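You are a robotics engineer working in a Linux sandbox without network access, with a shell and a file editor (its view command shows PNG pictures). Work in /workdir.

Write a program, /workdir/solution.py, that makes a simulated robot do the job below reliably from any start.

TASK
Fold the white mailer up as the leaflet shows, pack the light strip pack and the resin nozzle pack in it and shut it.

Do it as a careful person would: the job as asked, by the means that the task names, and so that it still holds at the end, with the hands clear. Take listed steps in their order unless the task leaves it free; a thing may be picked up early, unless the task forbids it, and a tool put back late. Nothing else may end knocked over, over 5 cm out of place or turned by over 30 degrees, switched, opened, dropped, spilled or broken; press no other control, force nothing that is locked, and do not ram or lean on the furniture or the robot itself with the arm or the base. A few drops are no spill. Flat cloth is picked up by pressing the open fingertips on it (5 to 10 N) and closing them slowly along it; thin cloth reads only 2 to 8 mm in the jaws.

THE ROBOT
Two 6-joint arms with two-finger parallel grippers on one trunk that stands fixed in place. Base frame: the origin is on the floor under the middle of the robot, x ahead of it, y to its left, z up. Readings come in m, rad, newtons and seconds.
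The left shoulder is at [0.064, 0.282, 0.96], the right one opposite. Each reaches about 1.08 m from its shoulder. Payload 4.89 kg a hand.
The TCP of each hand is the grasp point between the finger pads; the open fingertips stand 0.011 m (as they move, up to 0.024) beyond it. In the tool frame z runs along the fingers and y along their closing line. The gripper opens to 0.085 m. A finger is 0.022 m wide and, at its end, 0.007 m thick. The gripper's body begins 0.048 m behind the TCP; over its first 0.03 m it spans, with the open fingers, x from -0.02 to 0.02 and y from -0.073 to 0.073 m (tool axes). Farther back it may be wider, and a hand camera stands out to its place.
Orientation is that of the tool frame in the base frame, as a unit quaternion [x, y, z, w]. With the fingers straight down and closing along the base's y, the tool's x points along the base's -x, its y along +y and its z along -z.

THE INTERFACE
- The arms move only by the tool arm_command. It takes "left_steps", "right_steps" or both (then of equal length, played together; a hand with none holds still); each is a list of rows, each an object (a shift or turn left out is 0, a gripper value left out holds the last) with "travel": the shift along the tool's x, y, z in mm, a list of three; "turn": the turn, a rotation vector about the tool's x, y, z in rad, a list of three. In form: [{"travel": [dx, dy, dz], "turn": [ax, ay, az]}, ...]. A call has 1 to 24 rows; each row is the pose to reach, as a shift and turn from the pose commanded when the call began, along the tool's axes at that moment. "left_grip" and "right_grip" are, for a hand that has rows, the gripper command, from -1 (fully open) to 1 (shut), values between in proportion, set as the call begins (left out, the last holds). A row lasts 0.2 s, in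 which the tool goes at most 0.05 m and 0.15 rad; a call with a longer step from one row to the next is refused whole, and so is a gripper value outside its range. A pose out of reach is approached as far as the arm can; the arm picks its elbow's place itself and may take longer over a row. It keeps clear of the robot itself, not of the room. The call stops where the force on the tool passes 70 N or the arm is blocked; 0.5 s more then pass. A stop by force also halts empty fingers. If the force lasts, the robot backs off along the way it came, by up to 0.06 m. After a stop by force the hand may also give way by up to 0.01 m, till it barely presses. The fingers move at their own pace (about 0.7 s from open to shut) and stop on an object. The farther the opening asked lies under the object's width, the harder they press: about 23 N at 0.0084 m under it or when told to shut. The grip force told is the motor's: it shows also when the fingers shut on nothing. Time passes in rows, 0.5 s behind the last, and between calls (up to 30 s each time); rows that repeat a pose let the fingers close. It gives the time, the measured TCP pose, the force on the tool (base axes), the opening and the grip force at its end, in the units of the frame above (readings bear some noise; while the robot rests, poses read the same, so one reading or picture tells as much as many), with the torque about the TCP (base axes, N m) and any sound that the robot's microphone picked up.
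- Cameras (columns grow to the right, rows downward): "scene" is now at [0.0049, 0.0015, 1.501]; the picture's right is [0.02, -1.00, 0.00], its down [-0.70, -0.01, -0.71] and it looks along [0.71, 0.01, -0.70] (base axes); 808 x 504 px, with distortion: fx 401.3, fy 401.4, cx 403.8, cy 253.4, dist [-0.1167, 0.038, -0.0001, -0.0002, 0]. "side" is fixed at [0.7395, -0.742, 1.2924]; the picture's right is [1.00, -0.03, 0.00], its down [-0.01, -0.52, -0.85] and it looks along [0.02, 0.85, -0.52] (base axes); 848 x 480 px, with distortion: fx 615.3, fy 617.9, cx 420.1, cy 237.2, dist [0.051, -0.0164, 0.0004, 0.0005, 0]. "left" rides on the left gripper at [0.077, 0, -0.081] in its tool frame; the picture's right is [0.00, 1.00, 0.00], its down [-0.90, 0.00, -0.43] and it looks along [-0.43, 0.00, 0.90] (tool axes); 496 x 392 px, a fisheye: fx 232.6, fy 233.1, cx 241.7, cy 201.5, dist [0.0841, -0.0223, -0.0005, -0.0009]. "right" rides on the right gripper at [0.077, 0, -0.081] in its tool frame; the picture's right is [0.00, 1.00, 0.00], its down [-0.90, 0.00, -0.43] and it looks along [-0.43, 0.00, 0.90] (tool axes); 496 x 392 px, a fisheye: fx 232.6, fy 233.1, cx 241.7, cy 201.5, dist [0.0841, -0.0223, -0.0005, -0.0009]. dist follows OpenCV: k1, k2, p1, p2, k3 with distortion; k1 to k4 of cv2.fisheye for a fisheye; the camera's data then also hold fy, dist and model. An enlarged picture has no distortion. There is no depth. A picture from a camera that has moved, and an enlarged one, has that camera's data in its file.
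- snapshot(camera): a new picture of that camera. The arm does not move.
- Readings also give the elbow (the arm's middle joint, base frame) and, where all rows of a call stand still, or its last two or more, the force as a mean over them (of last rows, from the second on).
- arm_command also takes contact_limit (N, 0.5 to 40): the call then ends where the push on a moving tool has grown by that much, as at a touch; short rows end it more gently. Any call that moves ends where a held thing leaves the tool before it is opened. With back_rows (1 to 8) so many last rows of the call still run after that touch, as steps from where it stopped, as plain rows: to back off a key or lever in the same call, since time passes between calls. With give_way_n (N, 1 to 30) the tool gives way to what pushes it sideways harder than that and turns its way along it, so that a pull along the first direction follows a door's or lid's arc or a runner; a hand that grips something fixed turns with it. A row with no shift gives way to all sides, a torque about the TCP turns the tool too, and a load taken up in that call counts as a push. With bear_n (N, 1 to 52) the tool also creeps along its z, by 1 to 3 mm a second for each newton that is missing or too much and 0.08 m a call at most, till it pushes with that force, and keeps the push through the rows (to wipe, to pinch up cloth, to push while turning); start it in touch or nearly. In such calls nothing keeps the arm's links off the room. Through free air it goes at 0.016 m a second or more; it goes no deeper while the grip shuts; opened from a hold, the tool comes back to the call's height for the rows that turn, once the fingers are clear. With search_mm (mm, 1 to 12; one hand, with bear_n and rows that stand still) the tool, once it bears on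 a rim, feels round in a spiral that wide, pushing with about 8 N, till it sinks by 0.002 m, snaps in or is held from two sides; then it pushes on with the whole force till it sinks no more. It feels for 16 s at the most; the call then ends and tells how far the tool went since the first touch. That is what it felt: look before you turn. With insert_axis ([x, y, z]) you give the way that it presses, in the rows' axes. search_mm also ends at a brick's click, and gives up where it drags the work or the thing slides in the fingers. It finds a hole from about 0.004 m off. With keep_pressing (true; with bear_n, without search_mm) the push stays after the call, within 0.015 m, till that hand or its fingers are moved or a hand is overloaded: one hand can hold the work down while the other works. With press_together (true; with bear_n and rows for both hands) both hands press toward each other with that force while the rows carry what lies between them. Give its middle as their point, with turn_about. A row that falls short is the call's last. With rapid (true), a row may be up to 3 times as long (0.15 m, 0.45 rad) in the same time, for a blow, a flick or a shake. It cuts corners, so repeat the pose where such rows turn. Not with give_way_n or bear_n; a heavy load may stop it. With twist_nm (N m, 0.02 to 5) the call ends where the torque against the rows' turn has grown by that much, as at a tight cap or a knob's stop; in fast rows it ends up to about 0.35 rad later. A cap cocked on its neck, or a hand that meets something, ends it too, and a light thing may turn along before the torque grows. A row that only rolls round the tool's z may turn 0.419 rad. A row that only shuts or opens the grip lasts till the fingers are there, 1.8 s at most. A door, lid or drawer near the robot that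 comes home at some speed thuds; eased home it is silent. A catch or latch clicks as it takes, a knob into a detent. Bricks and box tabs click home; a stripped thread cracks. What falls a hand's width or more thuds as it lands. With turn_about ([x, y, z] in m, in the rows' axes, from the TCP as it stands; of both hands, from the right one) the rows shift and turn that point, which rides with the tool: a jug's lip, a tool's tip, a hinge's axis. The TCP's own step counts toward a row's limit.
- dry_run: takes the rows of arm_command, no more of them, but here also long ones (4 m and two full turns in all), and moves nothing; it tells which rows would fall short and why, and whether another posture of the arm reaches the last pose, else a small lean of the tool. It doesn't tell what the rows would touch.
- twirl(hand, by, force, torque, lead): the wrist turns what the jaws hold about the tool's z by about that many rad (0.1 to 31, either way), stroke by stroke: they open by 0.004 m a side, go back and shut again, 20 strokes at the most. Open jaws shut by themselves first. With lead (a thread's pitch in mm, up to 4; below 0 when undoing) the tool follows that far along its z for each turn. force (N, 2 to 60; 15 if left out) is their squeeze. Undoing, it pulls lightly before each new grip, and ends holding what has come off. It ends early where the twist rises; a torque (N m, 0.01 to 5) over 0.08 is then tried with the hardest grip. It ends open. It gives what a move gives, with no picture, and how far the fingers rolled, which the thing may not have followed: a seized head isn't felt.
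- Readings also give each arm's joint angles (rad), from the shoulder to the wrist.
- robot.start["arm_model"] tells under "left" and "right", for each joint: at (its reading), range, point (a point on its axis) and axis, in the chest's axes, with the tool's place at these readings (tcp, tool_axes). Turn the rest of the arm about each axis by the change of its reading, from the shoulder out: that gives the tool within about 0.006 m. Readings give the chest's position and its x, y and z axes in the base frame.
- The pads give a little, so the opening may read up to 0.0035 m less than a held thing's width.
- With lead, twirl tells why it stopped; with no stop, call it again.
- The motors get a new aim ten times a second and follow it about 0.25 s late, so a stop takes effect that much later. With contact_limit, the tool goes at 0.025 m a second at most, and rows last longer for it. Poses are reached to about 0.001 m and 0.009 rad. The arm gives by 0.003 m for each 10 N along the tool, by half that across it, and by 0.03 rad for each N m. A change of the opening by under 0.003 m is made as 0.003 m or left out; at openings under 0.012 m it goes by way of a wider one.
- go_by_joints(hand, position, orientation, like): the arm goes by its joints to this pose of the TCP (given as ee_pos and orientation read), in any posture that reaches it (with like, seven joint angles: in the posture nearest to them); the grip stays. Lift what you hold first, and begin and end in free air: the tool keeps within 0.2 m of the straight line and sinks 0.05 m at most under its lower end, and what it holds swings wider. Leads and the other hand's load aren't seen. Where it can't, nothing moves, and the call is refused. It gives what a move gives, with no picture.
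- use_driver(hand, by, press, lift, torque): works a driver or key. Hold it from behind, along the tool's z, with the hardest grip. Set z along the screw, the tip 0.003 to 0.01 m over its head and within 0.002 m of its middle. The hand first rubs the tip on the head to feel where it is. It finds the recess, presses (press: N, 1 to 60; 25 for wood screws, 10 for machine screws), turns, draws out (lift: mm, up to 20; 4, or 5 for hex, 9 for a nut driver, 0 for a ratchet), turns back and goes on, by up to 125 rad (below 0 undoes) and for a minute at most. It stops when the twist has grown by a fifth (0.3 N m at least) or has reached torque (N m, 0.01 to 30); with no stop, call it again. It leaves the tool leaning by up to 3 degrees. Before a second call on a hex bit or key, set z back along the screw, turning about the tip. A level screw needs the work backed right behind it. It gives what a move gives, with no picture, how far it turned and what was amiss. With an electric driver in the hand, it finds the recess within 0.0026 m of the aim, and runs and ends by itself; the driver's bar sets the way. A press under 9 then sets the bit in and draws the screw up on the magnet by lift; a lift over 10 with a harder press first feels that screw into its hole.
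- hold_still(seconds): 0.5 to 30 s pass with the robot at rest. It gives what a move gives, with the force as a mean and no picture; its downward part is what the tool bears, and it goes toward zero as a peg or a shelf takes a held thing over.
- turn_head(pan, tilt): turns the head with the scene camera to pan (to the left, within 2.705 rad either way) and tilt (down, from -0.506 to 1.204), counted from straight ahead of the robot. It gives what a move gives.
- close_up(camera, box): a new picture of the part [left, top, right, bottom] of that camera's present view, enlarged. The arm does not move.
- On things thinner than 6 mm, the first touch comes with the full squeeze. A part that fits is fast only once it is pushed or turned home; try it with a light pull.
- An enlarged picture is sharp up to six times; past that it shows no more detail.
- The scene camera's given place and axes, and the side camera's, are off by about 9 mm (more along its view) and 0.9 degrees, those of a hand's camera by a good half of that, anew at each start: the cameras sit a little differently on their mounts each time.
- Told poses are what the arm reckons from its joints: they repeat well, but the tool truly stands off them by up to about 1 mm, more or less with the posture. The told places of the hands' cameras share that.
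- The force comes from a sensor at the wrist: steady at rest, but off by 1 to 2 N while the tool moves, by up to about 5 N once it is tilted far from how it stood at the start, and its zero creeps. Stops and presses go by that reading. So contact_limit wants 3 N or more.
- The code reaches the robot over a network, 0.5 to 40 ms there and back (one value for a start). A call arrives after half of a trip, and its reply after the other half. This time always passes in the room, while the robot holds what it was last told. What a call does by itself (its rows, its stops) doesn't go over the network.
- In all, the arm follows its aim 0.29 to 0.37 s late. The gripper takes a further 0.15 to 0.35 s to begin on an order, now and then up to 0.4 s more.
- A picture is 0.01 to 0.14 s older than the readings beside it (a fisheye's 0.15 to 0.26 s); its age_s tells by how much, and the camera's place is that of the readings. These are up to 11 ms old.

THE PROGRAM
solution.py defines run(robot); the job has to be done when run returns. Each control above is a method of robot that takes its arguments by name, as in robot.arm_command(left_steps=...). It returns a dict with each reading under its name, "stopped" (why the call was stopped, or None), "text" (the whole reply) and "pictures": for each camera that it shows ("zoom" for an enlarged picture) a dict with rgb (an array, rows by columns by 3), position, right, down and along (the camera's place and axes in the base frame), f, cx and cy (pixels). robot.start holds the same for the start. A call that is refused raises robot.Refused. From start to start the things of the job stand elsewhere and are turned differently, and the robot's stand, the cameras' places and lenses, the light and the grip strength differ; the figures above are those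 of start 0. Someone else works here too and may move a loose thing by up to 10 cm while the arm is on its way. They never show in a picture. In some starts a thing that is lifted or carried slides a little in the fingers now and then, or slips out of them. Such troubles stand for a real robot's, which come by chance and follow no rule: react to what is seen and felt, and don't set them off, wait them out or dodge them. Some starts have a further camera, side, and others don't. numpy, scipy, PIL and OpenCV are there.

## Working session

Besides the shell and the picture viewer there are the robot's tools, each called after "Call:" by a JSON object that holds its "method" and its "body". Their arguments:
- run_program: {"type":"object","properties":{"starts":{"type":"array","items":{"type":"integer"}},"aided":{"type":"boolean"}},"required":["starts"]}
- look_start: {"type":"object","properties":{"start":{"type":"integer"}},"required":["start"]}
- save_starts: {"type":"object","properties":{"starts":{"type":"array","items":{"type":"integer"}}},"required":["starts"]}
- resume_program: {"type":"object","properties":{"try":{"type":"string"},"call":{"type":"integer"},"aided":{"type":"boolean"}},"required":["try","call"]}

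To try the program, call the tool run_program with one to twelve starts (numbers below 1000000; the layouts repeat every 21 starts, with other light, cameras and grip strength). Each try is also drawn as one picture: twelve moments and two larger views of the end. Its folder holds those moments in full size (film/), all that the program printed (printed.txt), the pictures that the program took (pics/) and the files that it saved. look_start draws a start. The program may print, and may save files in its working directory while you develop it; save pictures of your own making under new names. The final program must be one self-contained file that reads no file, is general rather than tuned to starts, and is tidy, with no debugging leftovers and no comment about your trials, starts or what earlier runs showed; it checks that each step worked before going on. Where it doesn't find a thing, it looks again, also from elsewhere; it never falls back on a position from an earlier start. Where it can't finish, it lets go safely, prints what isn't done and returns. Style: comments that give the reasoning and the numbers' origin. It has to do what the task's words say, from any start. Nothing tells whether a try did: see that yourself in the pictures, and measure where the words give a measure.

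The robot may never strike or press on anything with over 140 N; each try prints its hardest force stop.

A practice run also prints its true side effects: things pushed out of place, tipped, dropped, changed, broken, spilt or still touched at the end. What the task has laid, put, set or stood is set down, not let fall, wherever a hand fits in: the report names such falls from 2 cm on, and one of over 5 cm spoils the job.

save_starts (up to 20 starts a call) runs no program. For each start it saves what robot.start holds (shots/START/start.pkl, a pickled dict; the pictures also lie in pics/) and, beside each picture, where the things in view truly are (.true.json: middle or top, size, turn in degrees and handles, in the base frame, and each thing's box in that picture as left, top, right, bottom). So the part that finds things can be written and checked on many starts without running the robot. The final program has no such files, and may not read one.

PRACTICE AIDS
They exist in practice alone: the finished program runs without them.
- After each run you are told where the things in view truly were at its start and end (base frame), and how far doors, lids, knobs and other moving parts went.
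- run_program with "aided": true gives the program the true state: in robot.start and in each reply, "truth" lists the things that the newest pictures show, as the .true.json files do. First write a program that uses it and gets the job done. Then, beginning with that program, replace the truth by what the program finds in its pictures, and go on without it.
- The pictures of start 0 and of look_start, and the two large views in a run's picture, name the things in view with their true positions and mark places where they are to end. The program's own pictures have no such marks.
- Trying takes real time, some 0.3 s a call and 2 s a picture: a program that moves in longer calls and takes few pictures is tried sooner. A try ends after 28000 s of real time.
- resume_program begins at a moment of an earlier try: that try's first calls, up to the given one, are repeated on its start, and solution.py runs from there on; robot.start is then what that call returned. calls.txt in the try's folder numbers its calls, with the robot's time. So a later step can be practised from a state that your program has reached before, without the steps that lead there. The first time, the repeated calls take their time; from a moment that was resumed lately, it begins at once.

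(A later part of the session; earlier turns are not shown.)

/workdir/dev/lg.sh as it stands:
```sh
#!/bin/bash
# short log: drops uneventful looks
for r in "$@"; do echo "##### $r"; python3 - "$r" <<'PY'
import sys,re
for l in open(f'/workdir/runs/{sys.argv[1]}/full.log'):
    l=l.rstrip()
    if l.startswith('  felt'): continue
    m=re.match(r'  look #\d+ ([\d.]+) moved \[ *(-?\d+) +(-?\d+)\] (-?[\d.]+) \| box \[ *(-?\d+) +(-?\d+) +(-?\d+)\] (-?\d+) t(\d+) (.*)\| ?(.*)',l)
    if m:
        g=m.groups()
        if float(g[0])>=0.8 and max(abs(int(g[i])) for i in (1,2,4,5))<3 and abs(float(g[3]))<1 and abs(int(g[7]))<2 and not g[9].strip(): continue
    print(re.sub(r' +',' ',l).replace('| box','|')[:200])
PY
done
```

Call:
{"method": "run_program", "body": {"starts": [20,0,11,19,3,41], "aided": true}}

```text
start 20: the program ran to its end; ended at 925 s after 505 calls; force stops 0; side effects: none; picture: runs/075_start20/film.png
truly, at the start (base frame, m): white mailer middle [0.562, 0.62, 0.731], turned 3.0 degrees; light strip pack middle [0.7, 0.292, 0.738], turned -156.0 degrees; white mailer inside top [0.562, 0.624, 0.733], turned 3.0 degrees; resin nozzle pack middle [0.764, 0.414, 0.738], turned -177.0 degrees; white mailer left inner wall middle [0.38, 0.61, 0.731], turned to 0.0 degrees (shut 90.0, open 0.0); white mailer left front ear middle [0.458, 0.532, 0.731], turned to -0.0 degrees (shut 90.0, open 0.0); white mailer left wall top middle [0.412, 0.612, 0.731], turned to 0.0 degrees (shut 90.0, open 0.0); white mailer left outer wall middle [0.445, 0.614, 0.731], turned to -0.0 degrees (shut 90.0, open 0.0); water bottle middle [0.75, -0.17, 0.976], turned -135.0 degrees; white mailer left back ear middle [0.45, 0.696, 0.731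], turned to 0.0 degrees (shut 90.0, open 0.0); white mailer front wall middle [0.567, 0.536, 0.731], turned to 0.0 degrees (shut 90.0, open 0.0); white mailer back wall middle [0.558, 0.703, 0.731], turned to -0.0 degrees (shut 90.0, open 0.0); white mailer left lid wing middle [0.456, 0.78, 0.731], turned to 0.0 degrees (shut 90.0, open 0.0); white mailer right front ear middle [0.675, 0.543, 0.731], turned to -0.0 degrees (shut 90.0, open 0.0); white mailer lid middle [0.554, 0.785, 0.731], turned to -0.0 degrees (shut 90.0, open 0.0)
truly, at the end (base frame, m): white mailer middle [0.384, 0.557, 0.732], turned -48.0 degrees; light strip pack middle [0.7, 0.292, 0.738], turned -156.0 degrees; white mailer inside top [0.387, 0.56, 0.733], turned -48.0 degrees; resin nozzle pack middle [0.764, 0.414, 0.738], turned -177.0 degrees; water bottle middle [0.75, -0.17, 0.976], turned -135.0 degrees; blue polish bottle middle [-0.039, 1.057, 0.767], turned -45.0 degrees; hull grey paint jar middle [0.643, -0.318, 0.69], turned -60.0 degrees; yellow paint jar middle [0.7, -0.233, 0.69], turned -60.0 degrees; rinsing glass middle [0.849, -0.269, 0.938], turned -135.0 degrees; duster middle [0.262, 0.991, 0.746], its own corners [[0.156, 1.033, 0.733], [0.266, 1.058, 0.733], [0.288, 0.884, 0.733], [0.282, 1.006, 0.747]], 27% lying open; paint drawer middle [0.761, -0.238, 0.698], slid to 0.0 (shut 0.0, open 0.33); white mailer left inner wall middle [0.262, 0.693, 0.732], turned to 0.2 degrees (shut 90.0, open 0.0); blue paint jar middle [0.785, -0.177, 0.69], turned -60.0 degrees
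truly, parts that move: white mailer left inner wall turns from 90 (shut) to 0 (open) degrees: 0 at the start, 0 to 0.2 on the way, 0.2 at the end; white mailer left front ear turns from 90 (shut) to 0 (open) degrees: -0 at the start, -0 to 0.1 on the way, 0.1 at the end; white mailer left wall top turns from 90 (shut) to 0 (open) degrees: 0 at the start, -0.1 to 0.2 on the way, 0.1 at the end; white mailer left outer wall turns from 90 (shut) to 0 (open) degrees: -0 at the start, -0 to 0.1 on the way, 0 at the end; white mailer left back ear turns from 90 (shut) to 0 (open) degrees: 0 at the start, 0 to 0.3 on the way, 0.3 at the end; white mailer front wall turns from 90 (shut) to 0 (open) degrees: 0 at the start, 0 to 0.1 on the way, 0 at the end; white mailer back wall turns from 90 (shut) to 0 (open) degrees: -0 at the start, -0 to -0 on the way, 0 at the end; white mailer left lid wing turns from 90 (shut) to 0 (open) degrees: 0 at the start, 0 to 0.1 on the way, 0.1 at the end
While trying to lay the blank at the table's edge: the mailer does not follow the hand.
While trying to lay the blank at the table's edge: the mailer does not follow the hand.
While trying to lay the blank at the table's edge: the mailer does not follow the hand.

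start 0: the program ran to its end; ended at 662 s after 313 calls; force stops 1, the hardest at 76 N; side effects: none; picture: runs/075_start0/film.png
truly, at the start (base frame, m): white mailer middle [0.756, 0.07, 0.731], turned -129.0 degrees; light strip pack middle [0.754, -0.207, 0.738], turned -160.0 degrees; white mailer inside top [0.759, 0.067, 0.733], turned -129.0 degrees; resin nozzle pack middle [0.916, -0.22, 0.738], turned -143.0 degrees; white mailer left front ear middle [0.759, 0.206, 0.731], turned to -0.0 degrees (shut 90.0, open 0.0); white mailer front wall middle [0.691, 0.122, 0.731], turned to 0.0 degrees (shut 90.0, open 0.0); white mailer right inner wall middle [0.642, -0.073, 0.731], turned to 0.0 degrees (shut 90.0, open 0.0); duster middle [0.836, 0.466, 0.746], its own corners [[0.791, 0.57, 0.733], [0.886, 0.51, 0.733], [0.779, 0.372, 0.733], [0.861, 0.462, 0.747]], 27% lying open; white mailer left wall top middle [0.85, 0.188, 0.731], turned to 0.0 degrees (shut 90.0, open 0.0); white mailer left outer wall middle [0.83, 0.162, 0.731], turned to -0.0 degrees (shut 90.0, open 0.0); white mailer left inner wall middle [0.87, 0.213, 0.731], turned to 0.0 degrees (shut 90.0, open 0.0); white mailer right lid wing middle [0.824, -0.111, 0.731], turned to 0.0 degrees (shut 90.0, open 0.0); white mailer right back ear middle [0.753, -0.066, 0.731], turned to 0.0 degrees (shut 90.0, open 0.0); white mailer right wall top middle [0.662, -0.048, 0.731], turned to 0.0 degrees (shut 90.0, open 0.0); white mailer right outer wall middle [0.683, -0.022, 0.731], turned to -0.0 degrees (shut 90.0, open 0.0); white mailer right front ear middle [0.624, 0.036, 0.731], turned to -0.0 degrees (shut 90.0, open 0.0)
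truly, at the end (base frame, m): white mailer middle [0.604, 0.037, 0.731], turned -87.0 degrees; light strip pack middle [0.751, -0.263, 0.738], turned -180.0 degrees; white mailer inside top [0.608, 0.037, 0.733], turned -87.0 degrees; resin nozzle pack middle [0.916, -0.22, 0.738], turned -143.0 degrees; water bottle middle [0.36, -0.7, 0.976], turned -180.0 degrees; rinsing glass middle [0.36, -0.84, 0.938], turned -180.0 degrees; blue polish bottle middle [0.67, 0.725, 0.767], turned -90.0 degrees; white paint jar middle [0.48, -0.71, 0.69], turned -105.0 degrees; paint drawer middle [0.32, -0.757, 0.698], slid to 0.0 (shut 0.0, open 0.33); duster middle [0.836, 0.466, 0.746], its own corners [[0.791, 0.57, 0.733], [0.886, 0.51, 0.733], [0.779, 0.372, 0.733], [0.861, 0.462, 0.747]], 27% lying open
truly, parts that move: white mailer left front ear turns from 90 (shut) to 0 (open) degrees: -0 at the start, -13 to 154.3 on the way, 90.7 at the end; white mailer front wall turns from 90 (shut) to 0 (open) degrees: 0 at the start, 0 to 141.1 on the way, 67.9 at the end; white mailer right inner wall turns from 90 (shut) to 0 (open) degrees: 0 at the start, 0 to 0.1 on the way, 0.1 at the end; white mailer left wall top turns from 90 (shut) to 0 (open) degrees: 0 at the start, -0.3 to 75.6 on the way, 39.9 at the end; white mailer left outer wall turns from 90 (shut) to 0 (open) degrees: -0 at the start, -0 to 105.4 on the way, 60.7 at the end; white mailer left inner wall turns from 90 (shut) to 0 (open) degrees: 0 at the start, 0 to 35.7 on the way, 17.4 at the end; white mailer right lid wing turns from 90 (shut) to 0 (open) degrees: 0 at the start, -0.4 to 0.2 on the way, -0.4 at the end; white mailer right back ear turns from 90 (shut) to 0 (open) degrees: 0 at the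 start, -12.2 to 144 on the way, 84.2 at the end
While trying to fold and lock the left wall: a hand was stopped (stopped in row 9 (left hand): the force on the tool passed its limit at 76 N (the readings are from after the stop); the commanded pose is now the measured one).
While trying to fold and lock the left wall: the mailer is not to be seen.
While trying to fold and lock the left wall: the mailer is not to be seen.

start 11: the program ran to its end; ended at 995 s after 553 calls; force stops 0; side effects: none; picture: runs/075_start11/film.png
truly, at the start (base frame, m): white mailer middle [0.86, 0.031, 0.731], turned 114.0 degrees; light strip pack middle [0.78, -0.272, 0.738], turned 107.0 degrees; white mailer inside top [0.856, 0.03, 0.733], turned 114.0 degrees; resin nozzle pack middle [0.993, -0.312, 0.738], turned 27.0 degrees; white mailer right inner wall middle [0.784, 0.198, 0.731], turned to 0.0 degrees (shut 90.0, open 0.0); white mailer right wall top middle [0.797, 0.169, 0.731], turned to 0.0 degrees (shut 90.0, open 0.0); white mailer right back ear middle [0.74, 0.096, 0.731], turned to 0.0 degrees (shut 90.0, open 0.0); white mailer right outer wall middle [0.811, 0.139, 0.731], turned to -0.0 degrees (shut 90.0, open 0.0); white mailer right lid wing middle [0.668, 0.052, 0.731], turned to 0.0 degrees (shut 90.0, open 0.0); white mailer right front ear middle [0.89, 0.164, 0.731], turned to -0.0 degrees (shut 90.0, open 0.0); white mailer back wall middle [0.784, -0.003, 0.731], turned to -0.0 degrees (shut 90.0, open 0.0); white mailer lid middle [0.709, -0.037, 0.731], turned to -0.0 degrees (shut 90.0, open 0.0); white mailer left lid wing middle [0.749, -0.127, 0.731], turned to 0.0 degrees (shut 90.0, open 0.0); white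 mailer tuck flap middle [0.638, -0.07, 0.731], turned to -0.0 degrees (shut 90.0, open 0.0); white mailer front wall middle [0.935, 0.066, 0.731], turned to 0.0 degrees (shut 90.0, open 0.0); white mailer left back ear middle [0.83, -0.102, 0.731], turned to 0.0 degrees (shut 90.0, open 0.0)
truly, at the end (base frame, m): white mailer middle [0.72, 0.045, 0.732], turned -92.0 degrees; light strip pack middle [0.781, -0.281, 0.738], turned 180.0 degrees; white mailer inside top [0.724, 0.045, 0.733], turned -92.0 degrees; resin nozzle pack middle [0.993, -0.312, 0.738], turned 27.0 degrees; water bottle middle [0.46, -0.7, 0.976], turned 180.0 degrees; water bottle cap middle [0.46, -0.7, 1.051], turned 180.0 degrees; rinsing glass middle [0.46, -0.84, 0.938], turned 180.0 degrees; white paint jar middle [0.58, -0.71, 0.69], turned -105.0 degrees; paint drawer middle [0.42, -0.757, 0.698], slid to 0.0 (shut 0.0, open 0.33); blue polish bottle middle [0.77, 0.725, 0.767], turned -90.0 degrees
truly, parts that move: white mailer right inner wall turns from 90 (shut) to 0 (open) degrees: 0 at the start, 0 to 0 on the way, 0 at the end; white mailer right wall top turns from 90 (shut) to 0 (open) degrees: 0 at the start, 0 to 0 on the way, -0 at the end; white mailer right back ear turns from 90 (shut) to 0 (open) degrees: 0 at the start, 0 to 0.1 on the way, 0.1 at the end; white mailer right outer wall turns from 90 (shut) to 0 (open) degrees: -0 at the start, -0 to 0.1 on the way, 0 at the end; white mailer right lid wing turns from 90 (shut) to 0 (open) degrees: 0 at the start, 0 to 0.1 on the way, 0.1 at the end; white mailer right front ear turns from 90 (shut) to 0 (open) degrees: -0 at the start, -0 to 0.1 on the way, 0 at the end; white mailer back wall turns from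 90 (shut) to 0 (open) degrees: -0 at the start, -0 to -0 on the way, 0 at the end; white mailer lid turns from 90 (shut) to 0 (open) degrees: -0 at the start, -0 to -0 on the way, 0 at the end
While trying to lay the blank at the table's edge: the mailer does not follow the hand.
While trying to lay the blank at the table's edge: the mailer does not follow the hand.
While trying to lay the blank at the table's edge: the mailer does not follow the hand.

start 19: the program ran to its end; ended at 1099 s after 529 calls; force stops 0; side effects: none; picture: runs/075_start19/film.png
truly, at the start (base frame, m): white mailer middle [0.713, -0.119, 0.731], turned -95.0 degrees; light strip pack middle [0.823, -0.401, 0.738], turned -132.0 degrees; white mailer inside top [0.717, -0.119, 0.733], turned -95.0 degrees; resin nozzle pack middle [0.955, -0.394, 0.738], turned -32.0 degrees; white mailer left front ear middle [0.641, -0.003, 0.731], turned to -0.0 degrees (shut 90.0, open 0.0); white mailer right front ear middle [0.622, -0.22, 0.731], turned to -0.0 degrees (shut 90.0, open 0.0); white mailer right inner wall middle [0.697, -0.301, 0.731], turned to 0.0 degrees (shut 90.0, open 0.0); white mailer front wall middle [0.631, -0.111, 0.731], turned to 0.0 degrees (shut 90.0, open 0.0); white mailer left outer wall middle [0.724, -0.001, 0.731], turned to -0.0 degrees (shut 90.0, open 0.0); white mailer left wall top middle [0.727, 0.032, 0.731], turned to 0.0 degrees (shut 90.0, open 0.0); white mailer right wall top middle [0.7, -0.269, 0.731], turned to 0.0 degrees (shut 90.0, open 0.0); white mailer left inner wall middle [0.729, 0.064, 0.731], turned to 0.0 degrees (shut 90.0, open 0.0); white mailer right outer wall middle [0.703, -0.236, 0.731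], turned to -0.0 degrees (shut 90.0, open 0.0); white mailer left back ear middle [0.805, -0.018, 0.731], turned to 0.0 degrees (shut 90.0, open 0.0); white mailer back wall middle [0.797, -0.126, 0.731], turned to -0.0 degrees (shut 90.0, open 0.0); white mailer right back ear middle [0.786, -0.234, 0.731], turned to 0.0 degrees (shut 90.0, open 0.0)
truly, at the end (base frame, m): white mailer middle [0.662, -0.053, 0.731], turned -89.0 degrees; light strip pack middle [0.664, -0.098, 0.741], turned -178.0 degrees; white mailer inside top [0.666, -0.053, 0.733], turned -89.0 degrees; resin nozzle pack middle [0.664, -0.033, 0.741], turned 1.0 degrees; water bottle middle [0.36, -0.8, 0.976], turned -180.0 degrees; blue polish bottle middle [0.67, 0.625, 0.767], turned -90.0 degrees; white paint jar cap middle [0.48, -0.81, 0.707], turned -105.0 degrees; rinsing glass middle [0.36, -0.94, 0.938], turned -180.0 degrees
truly, parts that move: white mailer left front ear turns from 90 (shut) to 0 (open) degrees: -0 at the start, -19 to 151.3 on the way, 89.5 at the end; white mailer right front ear turns from 90 (shut) to 0 (open) degrees: -0 at the start, -19 to 149.1 on the way, 89.5 at the end; white mailer right inner wall turns from 90 (shut) to 0 (open) degrees: 0 at the start, 0 to 109.4 on the way, 89 at the end; white mailer front wall turns from 90 (shut) to 0 (open) degrees: 0 at the start, 0 to 143.1 on the way, 89.5 at the end; white mailer left outer wall turns from 90 (shut) to 0 (open) degrees: -0 at the start, -0 to 92.9 on the way, 89.5 at the end; white mailer left wall top turns from 90 (shut) to 0 (open) degrees: 0 at the start, -0.3 to 89.2 on the way, 87.7 at the end; white mailer right wall top turns from 90 (shut) to 0 (open) degrees: 0 at the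 start, -0.2 to 99.5 on the way, 90.3 at the end; white mailer left inner wall turns from 90 (shut) to 0 (open) degrees: 0 at the start, 0 to 119.6 on the way, 91.6 at the end
The mailer is folded, packed and shut.

start 3: the program ran to its end; ended at 1247 s after 588 calls; force stops 0; side effects: none; picture: runs/075_start3/film.png
truly, at the start (base frame, m): white mailer middle [0.764, -0.078, 0.731], turned -68.0 degrees; light strip pack middle [0.959, -0.217, 0.738], turned -127.0 degrees; white mailer inside top [0.767, -0.076, 0.733], turned -68.0 degrees; resin nozzle pack middle [0.935, -0.358, 0.738], turned 127.0 degrees; white mailer left inner wall middle [0.696, 0.092, 0.731], turned to 0.0 degrees (shut 90.0, open 0.0); white mailer left front ear middle [0.647, -0.007, 0.731], turned to -0.0 degrees (shut 90.0, open 0.0); white mailer left wall top middle [0.708, 0.062, 0.731], turned to 0.0 degrees (shut 90.0, open 0.0); water bottle middle [0.41, -0.75, 0.976], turned -180.0 degrees; white mailer left outer wall middle [0.72, 0.032, 0.731], turned to -0.0 degrees (shut 90.0, open 0.0); white mailer left back ear middle [0.8, 0.053, 0.731], turned to 0.0 degrees (shut 90.0, open 0.0); white mailer right front ear middle [0.727, -0.209, 0.731], turned to -0.0 degrees (shut 90.0, open 0.0); white mailer front wall middle [0.686, -0.109, 0.731], turned to 0.0 degrees (shut 90.0, open 0.0)
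truly, at the end (base frame, m): white mailer middle [0.717, -0.002, 0.731], turned -88.0 degrees; light strip pack middle [0.719, -0.047, 0.741], turned -178.0 degrees; white mailer inside top [0.721, -0.001, 0.733], turned -88.0 degrees; resin nozzle pack middle [0.717, 0.017, 0.741], turned -178.0 degrees; water bottle middle [0.41, -0.75, 0.976], turned -180.0 degrees; rinsing glass middle [0.41, -0.89, 0.938], turned -180.0 degrees; blue polish bottle middle [0.72, 0.675, 0.767], turned -90.0 degrees; paint drawer middle [0.37, -0.807, 0.698], slid to 0.0 (shut 0.0, open 0.33)
truly, parts that move: white mailer left inner wall turns from 90 (shut) to 0 (open) degrees: 0 at the start, 0 to 121.2 on the way, 88.5 at the end; white mailer left front ear turns from 90 (shut) to 0 (open) degrees: -0 at the start, -12.9 to 153.9 on the way, 89.5 at the end; white mailer left wall top turns from 90 (shut) to 0 (open) degrees: 0 at the start, -0.2 to 92.3 on the way, 90.8 at the end; white mailer left outer wall turns from 90 (shut) to 0 (open) degrees: -0 at the start, -0 to 93.1 on the way, 89.5 at the end; white mailer left back ear turns from 90 (shut) to 0 (open) degrees: 0 at the start, -12.7 to 144.6 on the way, 89.5 at the end; white mailer right front ear turns from 90 (shut) to 0 (open) degrees: -0 at the start, -12.9 to 145.3 on the way, 89.5 at the end; white mailer front wall turns from 90 (shut) to 0 (open) degrees: 0 at the start, 0 to 141 on the way, 89.5 at the end; paint drawer slides from 0 (shut) to 330 (open) mm: 0 at the start, 0 to 0 on the way, 0 at the end
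The mailer is folded, packed and shut.

start 41: the program ran to its end; ended at 219 s after 109 calls; force stops 0; side effects: mailer back is still touched; picture: runs/075_start41/film.png
truly, at the start (base frame, m): white mailer middle [0.562, 0.62, 0.731], turned 3.0 degrees; light strip pack middle [0.7, 0.292, 0.738], turned -156.0 degrees; white mailer inside top [0.562, 0.624, 0.733], turned 3.0 degrees; resin nozzle pack middle [0.764, 0.414, 0.738], turned -177.0 degrees; white mailer left front ear middle [0.458, 0.532, 0.731], turned to -0.0 degrees (shut 90.0, open 0.0); water bottle cap middle [0.75, -0.17, 1.051], turned -135.0 degrees; water bottle middle [0.75, -0.17, 0.976], turned -135.0 degrees; white mailer left wall top middle [0.412, 0.612, 0.731], turned to 0.0 degrees (shut 90.0, open 0.0); white mailer left outer wall middle [0.445, 0.614, 0.731], turned to -0.0 degrees (shut 90.0, open 0.0); white mailer left inner wall middle [0.38, 0.61, 0.731], turned to 0.0 degrees (shut 90.0, open 0.0); white mailer front wall middle [0.567, 0.536, 0.731], turned to 0.0 degrees (shut 90.0, open 0.0); white mailer left back ear middle [0.45, 0.696, 0.731], turned to 0.0 degrees (shut 90.0, open 0.0); white mailer back wall middle [0.558, 0.703, 0.731], turned to -0.0 degrees (shut 90.0, open 0.0); white mailer right front ear middle [0.675, 0.543, 0.731], turned to -0.0 degrees (shut 90.0, open 0.0); white mailer left lid wing middle [0.456, 0.78, 0.731], turned to 0.0 degrees (shut 90.0, open 0.0); white mailer right outer wall middle [0.68, 0.625, 0.731], turned to -0.0 degrees (shut 90.0, open 0.0)
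truly, at the end (base frame, m): white mailer middle [0.387, 0.554, 0.732], turned -45.0 degrees; light strip pack middle [0.7, 0.292, 0.738], turned -156.0 degrees; white mailer inside top [0.39, 0.557, 0.733], turned -45.0 degrees; resin nozzle pack middle [0.764, 0.414, 0.738], turned -177.0 degrees; white mailer back wall middle [0.446, 0.614, 0.731], turned to -0.0 degrees (shut 90.0, open 0.0); white mailer left back ear middle [0.368, 0.689, 0.732], turned to 0.1 degrees (shut 90.0, open 0.0); white mailer lid middle [0.504, 0.672, 0.731], turned to 0.0 degrees (shut 90.0, open 0.0); white mailer left lid wing middle [0.434, 0.742, 0.732], turned to 0.1 degrees (shut 90.0, open 0.0); white mailer left outer wall middle [0.303, 0.638, 0.732], turned to 0.0 degrees (shut 90.0, open 0.0); white mailer left wall top middle [0.28, 0.661, 0.732], turned to 0.0 degrees (shut 90.0, open 0.0); white mailer right back ear middle [0.522, 0.536, 0.732], turned to 0.1 degrees (shut 90.0, open 0.0); white mailer tuck flap middle [0.559, 0.727, 0.732], turned to 0.0 degrees (shut 90.0, open 0.0); white mailer right lid wing middle [0.574, 0.602, 0.732], turned to 0.1 degrees (shut 90.0, open 0.0); white mailer left inner wall middle [0.257, 0.684, 0.732], turned to 0.0 degrees (shut 90.0, open 0.0); white mailer front wall middle [0.328, 0.496, 0.732], turned to 0.1 degrees (shut 90.0, open 0.0); white mailer left front ear middle [0.252, 0.573, 0.732], turned to 0.1 degrees (shut 90.0, open 0.0)
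truly, parts that move: white mailer left front ear turns from 90 (shut) to 0 (open) degrees: -0 at the start, -0 to 0.1 on the way, 0.1 at the end; white mailer left wall top turns from 90 (shut) to 0 (open) degrees: 0 at the start, 0 to 0 on the way, 0 at the end; white mailer left outer wall turns from 90 (shut) to 0 (open) degrees: -0 at the start, -0 to 0.1 on the way, 0 at the end; white mailer left inner wall turns from 90 (shut) to 0 (open) degrees: 0 at the start, 0 to 0 on the way, 0 at the end; white mailer front wall turns from 90 (shut) to 0 (open) degrees: 0 at the start, 0 to 0.1 on the way, 0.1 at the end; white mailer left back ear turns from 90 (shut) to 0 (open) degrees: 0 at the start, 0 to 0.1 on the way, 0.1 at the end; white mailer back wall turns from 90 (shut) to 0 (open) degrees: -0 at the start, -0 to -0 on the way, -0 at the end; white mailer right front ear turns from 90 (shut) to 0 (open) degrees: -0 at the start, -0 to -0 on the way, 0 at the end
While trying to fold the front and back walls: a hand was stopped (out of reach).
While trying to fold the front and back walls: a hand was stopped (out of reach).
While trying to fold the front and back walls: a hand was stopped (out of reach).
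```

```bash
cd /workdir; dev/lg.sh 075_start20 | cut -c1-170 | head -50; dev/lg.sh 075_start41 | cut -c1-200 | tail -22
```

```text
##### 075_start20
== lay the blank at the table's edge #1 t=0 real 2
 look #18 0.96 moved [0 0] 0.0 | [-1 12 1] 1 t0 |
 calibrated [561.1 619.6 733.9 2.6] [-0.72, -0.38, 0.79, -1.02, 3.59, 8.9, 0.21, -0.55, -0.11, -3.79, -8.29, -0.24] ['0.97', '0.94', '0.95', '0.96'] box [ 1 0 -3] 0 t0
 goal [ 22. -298.] 0 [ -46.7 -21.7 23. -256.1 -256.1 -256.1]
 look #35 0.97 moved [12 1] 3.8 | [ 0 1 -2] -0 t0 |
 look #50 0.15 moved [3 3] 0.5 | [ 8 17 -2] -13 t0 |
 look #52 0.94 moved [10 20] -13.0 | [ 1 0 -2] 0 t0 |
 look #66 0.97 moved [ 32 -20] 3.9 | [ 1 0 -2] 1 t0 |
 look #81 0.93 moved [6 5] -3.3 | [ 1 0 -2] -0 t0 |
 look #94 0.93 moved [6 4] -2.4 | [ 1 0 -2] -0 t0 |
 look #107 0.92 moved [6 5] -3.3 | [ 0 0 -2] -0 t0 |
 look #120 0.93 moved [6 3] -3.2 | [ 1 0 -2] -0 t0 |
 look #133 0.93 moved [5 3] -3.6 | [ 0 1 -3] 0 t0 |
 look #146 0.92 moved [6 4] -2.9 | [ 1 0 -2] 0 t0 |
 look #159 0.93 moved [5 5] -3.8 | [ 1 0 -2] 0 t0 |
 look #172 0.93 moved [6 6] -2.3 | [ 1 0 -2] -0 t0 |
TROUBLE the mailer does not follow the hand ['lay_out:1484', 'end_wall_station:1498', 'station:1077']
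 trouble: #185 t=341 [ 603 -480 245] F [ 0 1 -1] w85 box [ 6 4 -2] -4 t0
== lay the blank at the table's edge #188 t=345 real 433
 look #189 0.92 moved [5 4] -3.7 | [ 0 0 -2] 0 t0 |
 goal [ 22. -298.] 0 [ -46.7 -21.7 23. -256.1 -256.1 -256.1]
 look #202 0.92 moved [6 6] -2.3 | [ 0 0 -3] -0 t0 |
 look #215 0.93 moved [5 2] -3.0 | [ 0 0 -2] 0 t0 |
 look #228 0.93 moved [6 5] -2.4 | [ 1 0 -2] -0 t0 |
 look #241 0.92 moved [5 4] -3.4 | [ 1 0 -2] -0 t0 |
 look #254 0.93 moved [6 3] -2.8 | [ 0 0 -2] 0 t0 |
 look #267 0.92 moved [6 5] -2.6 | [ 0 1 -2] 0 t0 |
 look #280 0.93 moved [6 4] -2.7 | [ 1 0 -2] 0 t0 |
 look #293 0.93 moved [6 4] -2.7 | [ 1 1 -2] 0 t0 |
 look #306 0.93 moved [6 4] -2.1 | [ 0 0 -2] 1 t0 |
 look #319 0.93 moved [6 4] -2.8 | [ 0 0 -3] 0 t0 |
 look #332 0.93 moved [5 4] -3.9 | [ 0 0 -3] 0 t0 |
TROUBLE the mailer does not follow the hand ['lay_out:1484', 'end_wall_station:1498', 'station:1077']
 trouble: #345 t=634 [ 603 -480 245] F [ 1 1 -1] w85 box [ 6 5 -2] -3 t0
== lay the blank at the table's edge #348 t=638 real 790
 look #349 0.92 moved [6 5] -3.0 | [ 0 0 -2] 0 t0 |
 goal [ 22. -298.] 0 [ -46.7 -21.7 23. -256.1 -256.1 -256.1]
 look #362 0.93 moved [5 3] -3.2 | [ 1 0 -3] -0 t0 |
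 look #375 0.92 moved [5 4] -3.1 | [ 1 0 -2] 1 t0 |
 look #388 0.93 moved [6 5] -2.4 | [ 1 1 -2] -0 t0 |
 look #401 0.92 moved [5 5] -3.1 | [ 0 0 -3] 1 t0 |
 look #414 0.92 moved [6 3] -2.7 | [ 1 0 -2] 0 t0 |
 look #427 0.93 moved [6 4] -1.5 | [ 1 0 -2] -0 t0 |
 look #440 0.93 moved [5 4] -2.7 | [ 1 0 -2] 0 t0 |
 look #453 0.92 moved [5 6] -3.3 | [ 1 0 -2] -0 t0 |
 look #466 0.93 moved [6 2] -3.2 | [ 1 0 -3] -0 t0 |
 look #479 0.93 moved [5 5] -3.3 | [ 1 0 -2] -0 t0 |
 look #492 0.93 moved [5 5] -3.4 | [ 1 0 -2] -0 t0 |
TROUBLE the mailer does not follow the hand ['lay_out:1484', 'end_wall_station:1498', 'station:1077']
##### 075_start41
== lay the blank at the table's edge #1 t=0 real 2
 look #18 0.98 moved [0 0] 0.0 | [20 -6 1] 0 t0 |
 calibrated [562.1 620.4 732.3 3. ] [-0.01, 0.34, -0.18, -2.58, 2.77, -6.56, -0.3, 0.02, -0.35, 13.86, -9.42, 20.74] ['0.94', '0.95', '0.91', '0.99'] box [ 0 0 -1] -0 t0
 goal [ 22. -343.] 0 [ -43.1 -16.8 25. -250.5 -250.5 -250.5]
 look #36 0.96 moved [13 2] 5.4 | [0 0 0] -1 t0 |
 look #51 0.93 moved [0 1] 2.2 | [-1 -1 0] -0 t0 |
 station [ 23.1 -343.3] 2.2 [ -51.7 -29.4 30.7 -264.8 -264.8 -264.8]
 calibrated [387.7 555.3 730. -45.1] [0.02, 0.22, 0.03, -2.01, 1.94, -4.36, 0.11, 0.47, -0.19, 5.34, 0.28, 22.36] ['0.95', '0.88', '0.97', '0.94'] box [ 0 -1 2] 0 t0
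== fold the front and back walls #65 t=123 real 150 {'yaw': 43.1, 'left': 482.3, 'front': 639.4, 'right': -314.2, 'back': 1072.9}
 station [ 22.9 -342.2] 1.8 [ -50.2 -27.2 29.6 -262.1 -262.1 -262.1]
TROUBLE a hand was stopped (out of reach) ['end_walls:1503', 'crease_back:1520', 'reach_under:1473', 'travel:829', 'go:791', 'move:261']
 trouble: #75 t=143 [ 71 -139 187] F [-2 0 0] w0 box [ 0 -1 2] 0 t0
== fold the front and back walls #81 t=158 real 186 {'yaw': 43.1, 'left': 482.3, 'front': 639.4, 'right': -314.2, 'back': 1072.9}
 station [ 22.6 -342.5] 1.9 [ -50.2 -27.4 28. -262.5 -262.5 -262.5]
TROUBLE a hand was stopped (out of reach) ['end_walls:1503', 'crease_back:1520', 'reach_under:1473', 'travel:829', 'go:791', 'move:261']
 trouble: #92 t=179 [ 71 -141 186] F [-1 0 0] w0 box [ 0 -1 2] 0 t0
== fold the front and back walls #98 t=199 real 226 {'yaw': 43.1, 'left': 482.3, 'front': 639.4, 'right': -314.2, 'back': 1072.9}
 station [ 23. -342.1] 1.9 [ -50.7 -27.8 30.1 -262.9 -262.9 -262.9]
TROUBLE a hand was stopped (out of reach) ['end_walls:1503', 'crease_back:1520', 'reach_under:1473', 'travel:829', 'go:791', 'move:261']
 trouble: #109 t=219 [ 70 -140 185] F [-2 0 0] w0 box [ 1 -1 2] 0 t0
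END #109 real 248
```

```bash
cd /workdir; dev/lg.sh 075_start11 | cut -c1-170 | head -45; dev/lg.sh 075_start0 | cut -c1-220 | tail -48
```

```text
##### 075_start11
== lay the blank at the table's edge #1 t=0 real 2
 look #17 0.99 moved [0 0] 0.0 | [-21 6 1] -1 t0 |
 calibrated [859.2 31.9 730.1 114.6] [-0.47, 0.04, -0.26, -0.51, -6.5, -2.96, 0.47, -0.26, 0.24, 21.71, -1.41, 0.27] ['0.95', '0.95', '0.96', '0.99'] box [-1 0 1] -1 t0
 goal [ 22. -238.] 0 [-0.4 -0.4 -0.4 10.6 10.6 10.6]
 light strip pack #24 true [-243. 199. 8.] 82 t0 ['0.5 [-244. 199.] 83']
 light strip pack #27 true [-243. 199. 8.] 82 t0 ['0.5 [-243.9 199. ] 83']
 grip 48.1 5.5: #31 t=41 [-246 200 9] F [0 0 1] w48 box [-1 0 1] -1 t0
 look #56 0.15 moved [4 7] -5.3 | [-37 5 2] -9 t0 |
 look #58 0.99 moved [-33 16] -14.5 | [0 0 2] 0 t0 |
 look #78 0.11 moved [-5 -2] 2.1 | [-14 26 2] -22 t0 |
 look #80 0.99 moved [-20 22] -19.5 | [0 1 2] 0 t0 |
 look #95 0.99 moved [1 8] -5.8 | [0 0 1] -0 t0 |
 look #110 0.99 moved [ 8 10] -5.3 | [-1 0 2] 0 t0 |
 look #124 0.99 moved [4 7] -2.1 | [0 1 2] 0 t0 |
 look #138 0.99 moved [5 5] -1.1 | [-1 1 2] -0 t0 |
 look #152 0.99 moved [6 6] -1.3 | [0 0 2] 0 t0 |
 look #166 0.99 moved [5 6] -1.6 | [-1 0 2] -1 t0 |
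 look #180 0.99 moved [4 6] -1.4 | [0 0 2] -1 t0 |
 look #194 0.99 moved [5 6] -1.5 | [0 0 2] -1 t0 |
TROUBLE the mailer does not follow the hand ['lay_out:1484', 'end_wall_station:1498', 'station:1077']
 trouble: #208 t=379 [ 592 -220 250] F [1 0 0] w85 box [5 6 2] -1 t0
== lay the blank at the table's edge #211 t=383 real 512
 look #212 0.99 moved [5 6] -1.3 | [0 0 2] 0 t0 |
 goal [ 22. -238.] 0 [-0.4 -0.4 -0.4 10.6 10.6 10.6]
 look #226 0.99 moved [5 6] -1.6 | [0 0 2] -0 t0 |
 look #240 0.99 moved [6 6] -1.6 | [0 0 2] -0 t0 |
 look #254 0.99 moved [5 6] -1.4 | [0 0 2] -1 t0 |
 look #268 0.99 moved [5 6] -2.0 | [0 0 2] -0 t0 |
 look #282 0.99 moved [5 6] -1.7 | [-1 0 2] -0 t0 |
 look #296 0.99 moved [6 6] -1.7 | [0 0 2] -0 t0 |
 look #310 0.99 moved [5 8] -2.2 | [-1 0 1] 0 t0 |
 look #324 0.99 moved [5 7] -1.9 | [0 0 2] -0 t0 |
 look #338 0.99 moved [5 6] -2.1 | [-1 1 2] 0 t0 |
 look #352 0.99 moved [5 6] -1.9 | [0 0 2] -0 t0 |
 look #366 0.99 moved [5 5] -1.4 | [-1 1 2] -1 t0 |
TROUBLE the mailer does not follow the hand ['lay_out:1484', 'end_wall_station:1498', 'station:1077']
 trouble: #380 t=686 [ 591 -224 247] F [0 1 0] w85 box [5 7 2] -2 t0
== lay the blank at the table's edge #384 t=692 real 892
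 look #385 0.99 moved [6 6] -1.7 | [0 1 2] -0 t0 |
 goal [ 22. -238.] 0 [-0.4 -0.4 -0.4 10.6 10.6 10.6]
 look #399 0.99 moved [5 6] -1.7 | [0 0 2] -0 t0 |
 look #413 0.99 moved [7 8] -0.8 | [0 0 2] -0 t0 |
 look #427 0.99 moved [5 7] -2.0 | [0 0 1] -0 t0 |
 look #441 0.99 moved [4 5] -1.4 | [0 0 2] -1 t0 |
 look #184 0.93 moved [0 0] 0.1 | [-3 0 0] -1 t0 Rbe=84 | Rbe:94/84
== fold the right front ear #187 t=386 real 505
 look #189 0.95 moved [0 0] 0.0 | [-3 1 0] -1 t0 |
 station [ 25.1 -239.8] -1.2 [24.7 24.7 24.7]
 look #191 0.93 moved [0 0] 0.0 | [-3 0 0] -1 t0 back=79 | Rbe:94/84
 look #195 0.93 moved [0 0] -0.0 | [-3 0 0] -1 t0 | Rbe:94/84
 look #203 0.92 moved [0 0] 0.1 | [-3 0 0] -1 t0 Rfe=84 | Rfe:87/84 Rbe:94/84
== fold the left back ear #206 t=432 real 569
 look #208 0.94 moved [0 0] 0.0 | [-3 0 0] -1 t0 |
 station [ 25.5 -239.7] -1.2 [24.7 24.7 24.7]
 look #210 0.94 moved [0 0] -0.0 | [-3 0 0] -1 t0 front=81 | Rbe:94/84
 look #214 0.94 moved [0 0] -0.0 | [-3 0 0] -1 t0 | Rbe:94/84
 look #223 0.94 moved [0 0] 0.0 | [-3 0 0] -1 t0 Lbe=86 | Rbe:94/84 Lbe:85/86
== fold the left front ear #226 t=480 real 634
 look #228 0.94 moved [0 0] -0.0 | [-3 0 0] -1 t0 |
 station [ 25.5 -239.8] -1.2 [24.7 24.7 24.7]
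 look #230 0.94 moved [0 0] 0.0 | [-3 0 0] -1 t0 | Rbe:94/84
 look #234 0.94 moved [0 0] -0.0 | [-3 0 0] -1 t0 | Rbe:94/84
 look #242 0.93 moved [0 1] -0.3 | [-3 1 0] -1 t0 Lfe=91 | Rbe:94/84 Lfe:90/91
== fold and lock the left wall #245 t=525 real 693
 look #247 0.94 moved [0 0] -0.0 | [-3 1 0] -1 t0 |
 goal [ 22. -238.] 0 [23.9 23.9]
 look #249 0.98 moved [0 0] -0.0 | [-3 1 0] -1 t0 | Rbe:94/84
 look #256 0.93 moved [0 1] 0.6 | [-3 0 1] -1 t0 |
 station [ 22.7 -237.6] 0.6 [23. 23.]
 look #258 0.96 moved [0 0] 0.0 | [-3 0 1] -1 t0 | Rbe:94/84
 side up: #268 t=578 [ 91 -18 88] F [3 1 1] w0 box [-2 3 0] -3 t0 Lin=6 Ltop=9 Lfe=99 Lout=92 Lbe=98
 look #271 0.95 moved [0 3] -1.9 | [-2 0 0] -1 t0 Lin=1 Ltop=1 Lfe=91 | Rbe:94/84 Lout:48/nan
 look #276 0.94 moved [0 0] -0.0 | [-3 -1 0] -1 t0 |
 station [ 25.4 -237.7] -1.4 [42.]
 look #278 0.96 moved [0 0] -0.0 | [-3 -1 0] -1 t0 Lbe=86 | Rbe:93/84
 look #282 0.95 moved [0 0] 0.0 | [-3 -1 0] -1 t0 Lout=48 | Rbe:93/84
 rolled: #287 [64. 17.8 53.2] F [-1 5 26] w43.7 g5.7 out 105.4 top 75.6 in 14.5 tab [ 8.5 42.2] fe 150 be 150 front 69.8 back 69.7
TROUBLE a hand was stopped (stopped in row 9 (left hand): the force on the tool passed its limit at 76 N (the readings are from after the stop); the commanded pose is now the measured one) ['side_wall
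 trouble: #291 t=624 [46 -2 4] F [ 0 -2 5] w24 box [-3 0 0] -1 t0 Ltop=60 Lin=35 Lout=105 Lbe=148 Lfe=149 front=68 back=68
== fold and lock the left wall #297 t=641 real 853
 look #299 0.36 moved [3 3] -0.3 | [ 7 -13 0] 4 t0 | Lout:70/nan Ltop:48/nan Lin:12/nan
 look #301 0.36 moved [3 3] -0.3 | [ 7 -13 0] 4 t0 | Lout:70/nan Ltop:48/nan Lin:12/nan
 look #303 0.36 moved [4 4] -0.2 | [ 7 -13 0] 4 t0 | Lout:69/nan Ltop:50/nan Lin:52/nan
TROUBLE the mailer is not to be seen ['side_wall:1615', 'survey:950', 'look:943']
 trouble: #304 t=643 [ 598 -111 237] F [0 0 0] w40 box [11 -9 0] 4 t0
== fold and lock the left wall #307 t=655 real 871
 look #308 0.36 moved [3 4] -0.3 | [ 7 -13 0] 4 t0 | Lout:69/nan Ltop:50/nan Lin:52/nan
 look #310 0.36 moved [3 5] -0.5 | [ 8 -15 0] 5 t0 | Lout:70/nan Ltop:48/nan Lin:50/nan
 look #312 0.36 moved [4 4] -0.2 | [ 7 -13 0] 4 t0 | Lout:69/nan Ltop:50/nan Lin:52/nan
TROUBLE the mailer is not to be seen ['side_wall:1615', 'survey:950', 'look:943']
 trouble: #313 t=655 [ 598 -111 239] F [0 0 0] w56 box [11 -9 0] 4 t0
END #313 real 885
```

```bash
cd /workdir; ls; wc -l src/*.py dev/*.py; ls runs | tail -20; ls /tmp/sol070.py /tmp/src070
```

```text
dev
pics
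runs
shots
solution.py
src
start0
   263 src/a_core.py
   482 src/b_vision.py
   558 src/c_bench.py
   579 src/d_job.py
   118 dev/aid.py
    12 dev/build.py
    19 dev/camlib.py
     7 dev/chk.py
    57 dev/dry.py
    27 dev/e1.py
    16 dev/e2.py
    31 dev/e3.py
    39 dev/e4.py
    21 dev/e5.py
    36 dev/e6.py
    35 dev/e7.py
   136 dev/fake.py
     5 dev/fk.py
    27 dev/fk2.py
   137 dev/geo.py
    14 dev/m1.py
    15 dev/m2.py
     6 dev/m3.py
     9 dev/m4.py
    15 dev/m5.py
     8 dev/m6.py
     5 dev/m7.py
    16 dev/m8.py
    60 dev/plan.py
    27 dev/reg.py
     7 dev/sheet.py
    47 dev/simclear.py
    13 dev/top.py
    36 dev/vlib.py
    10 dev/x1.py
    34 dev/x2.py
     7 dev/x3.py
    14 dev/x4.py
    11 dev/x5.py
    17 dev/x6.py
    16 dev/x7.py
    11 dev/x8.py
    14 dev/x9.py
     7 dev/xfix.py
    15 dev/xl.py
    95 dev/xlib.py
  3134 total
070_start202
070_start203
070_start204
070_start205
070_start206
070_start207
070_start208
070_start210
070_start211
070_start212
071_start208
072_start208
073_start208
074_start208
075_start0
075_start11
075_start19
075_start20
075_start3
075_start41
/tmp/sol070.py

/tmp/src070:
a_core.py
b_vision.py
c_bench.py
d_job.py
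```

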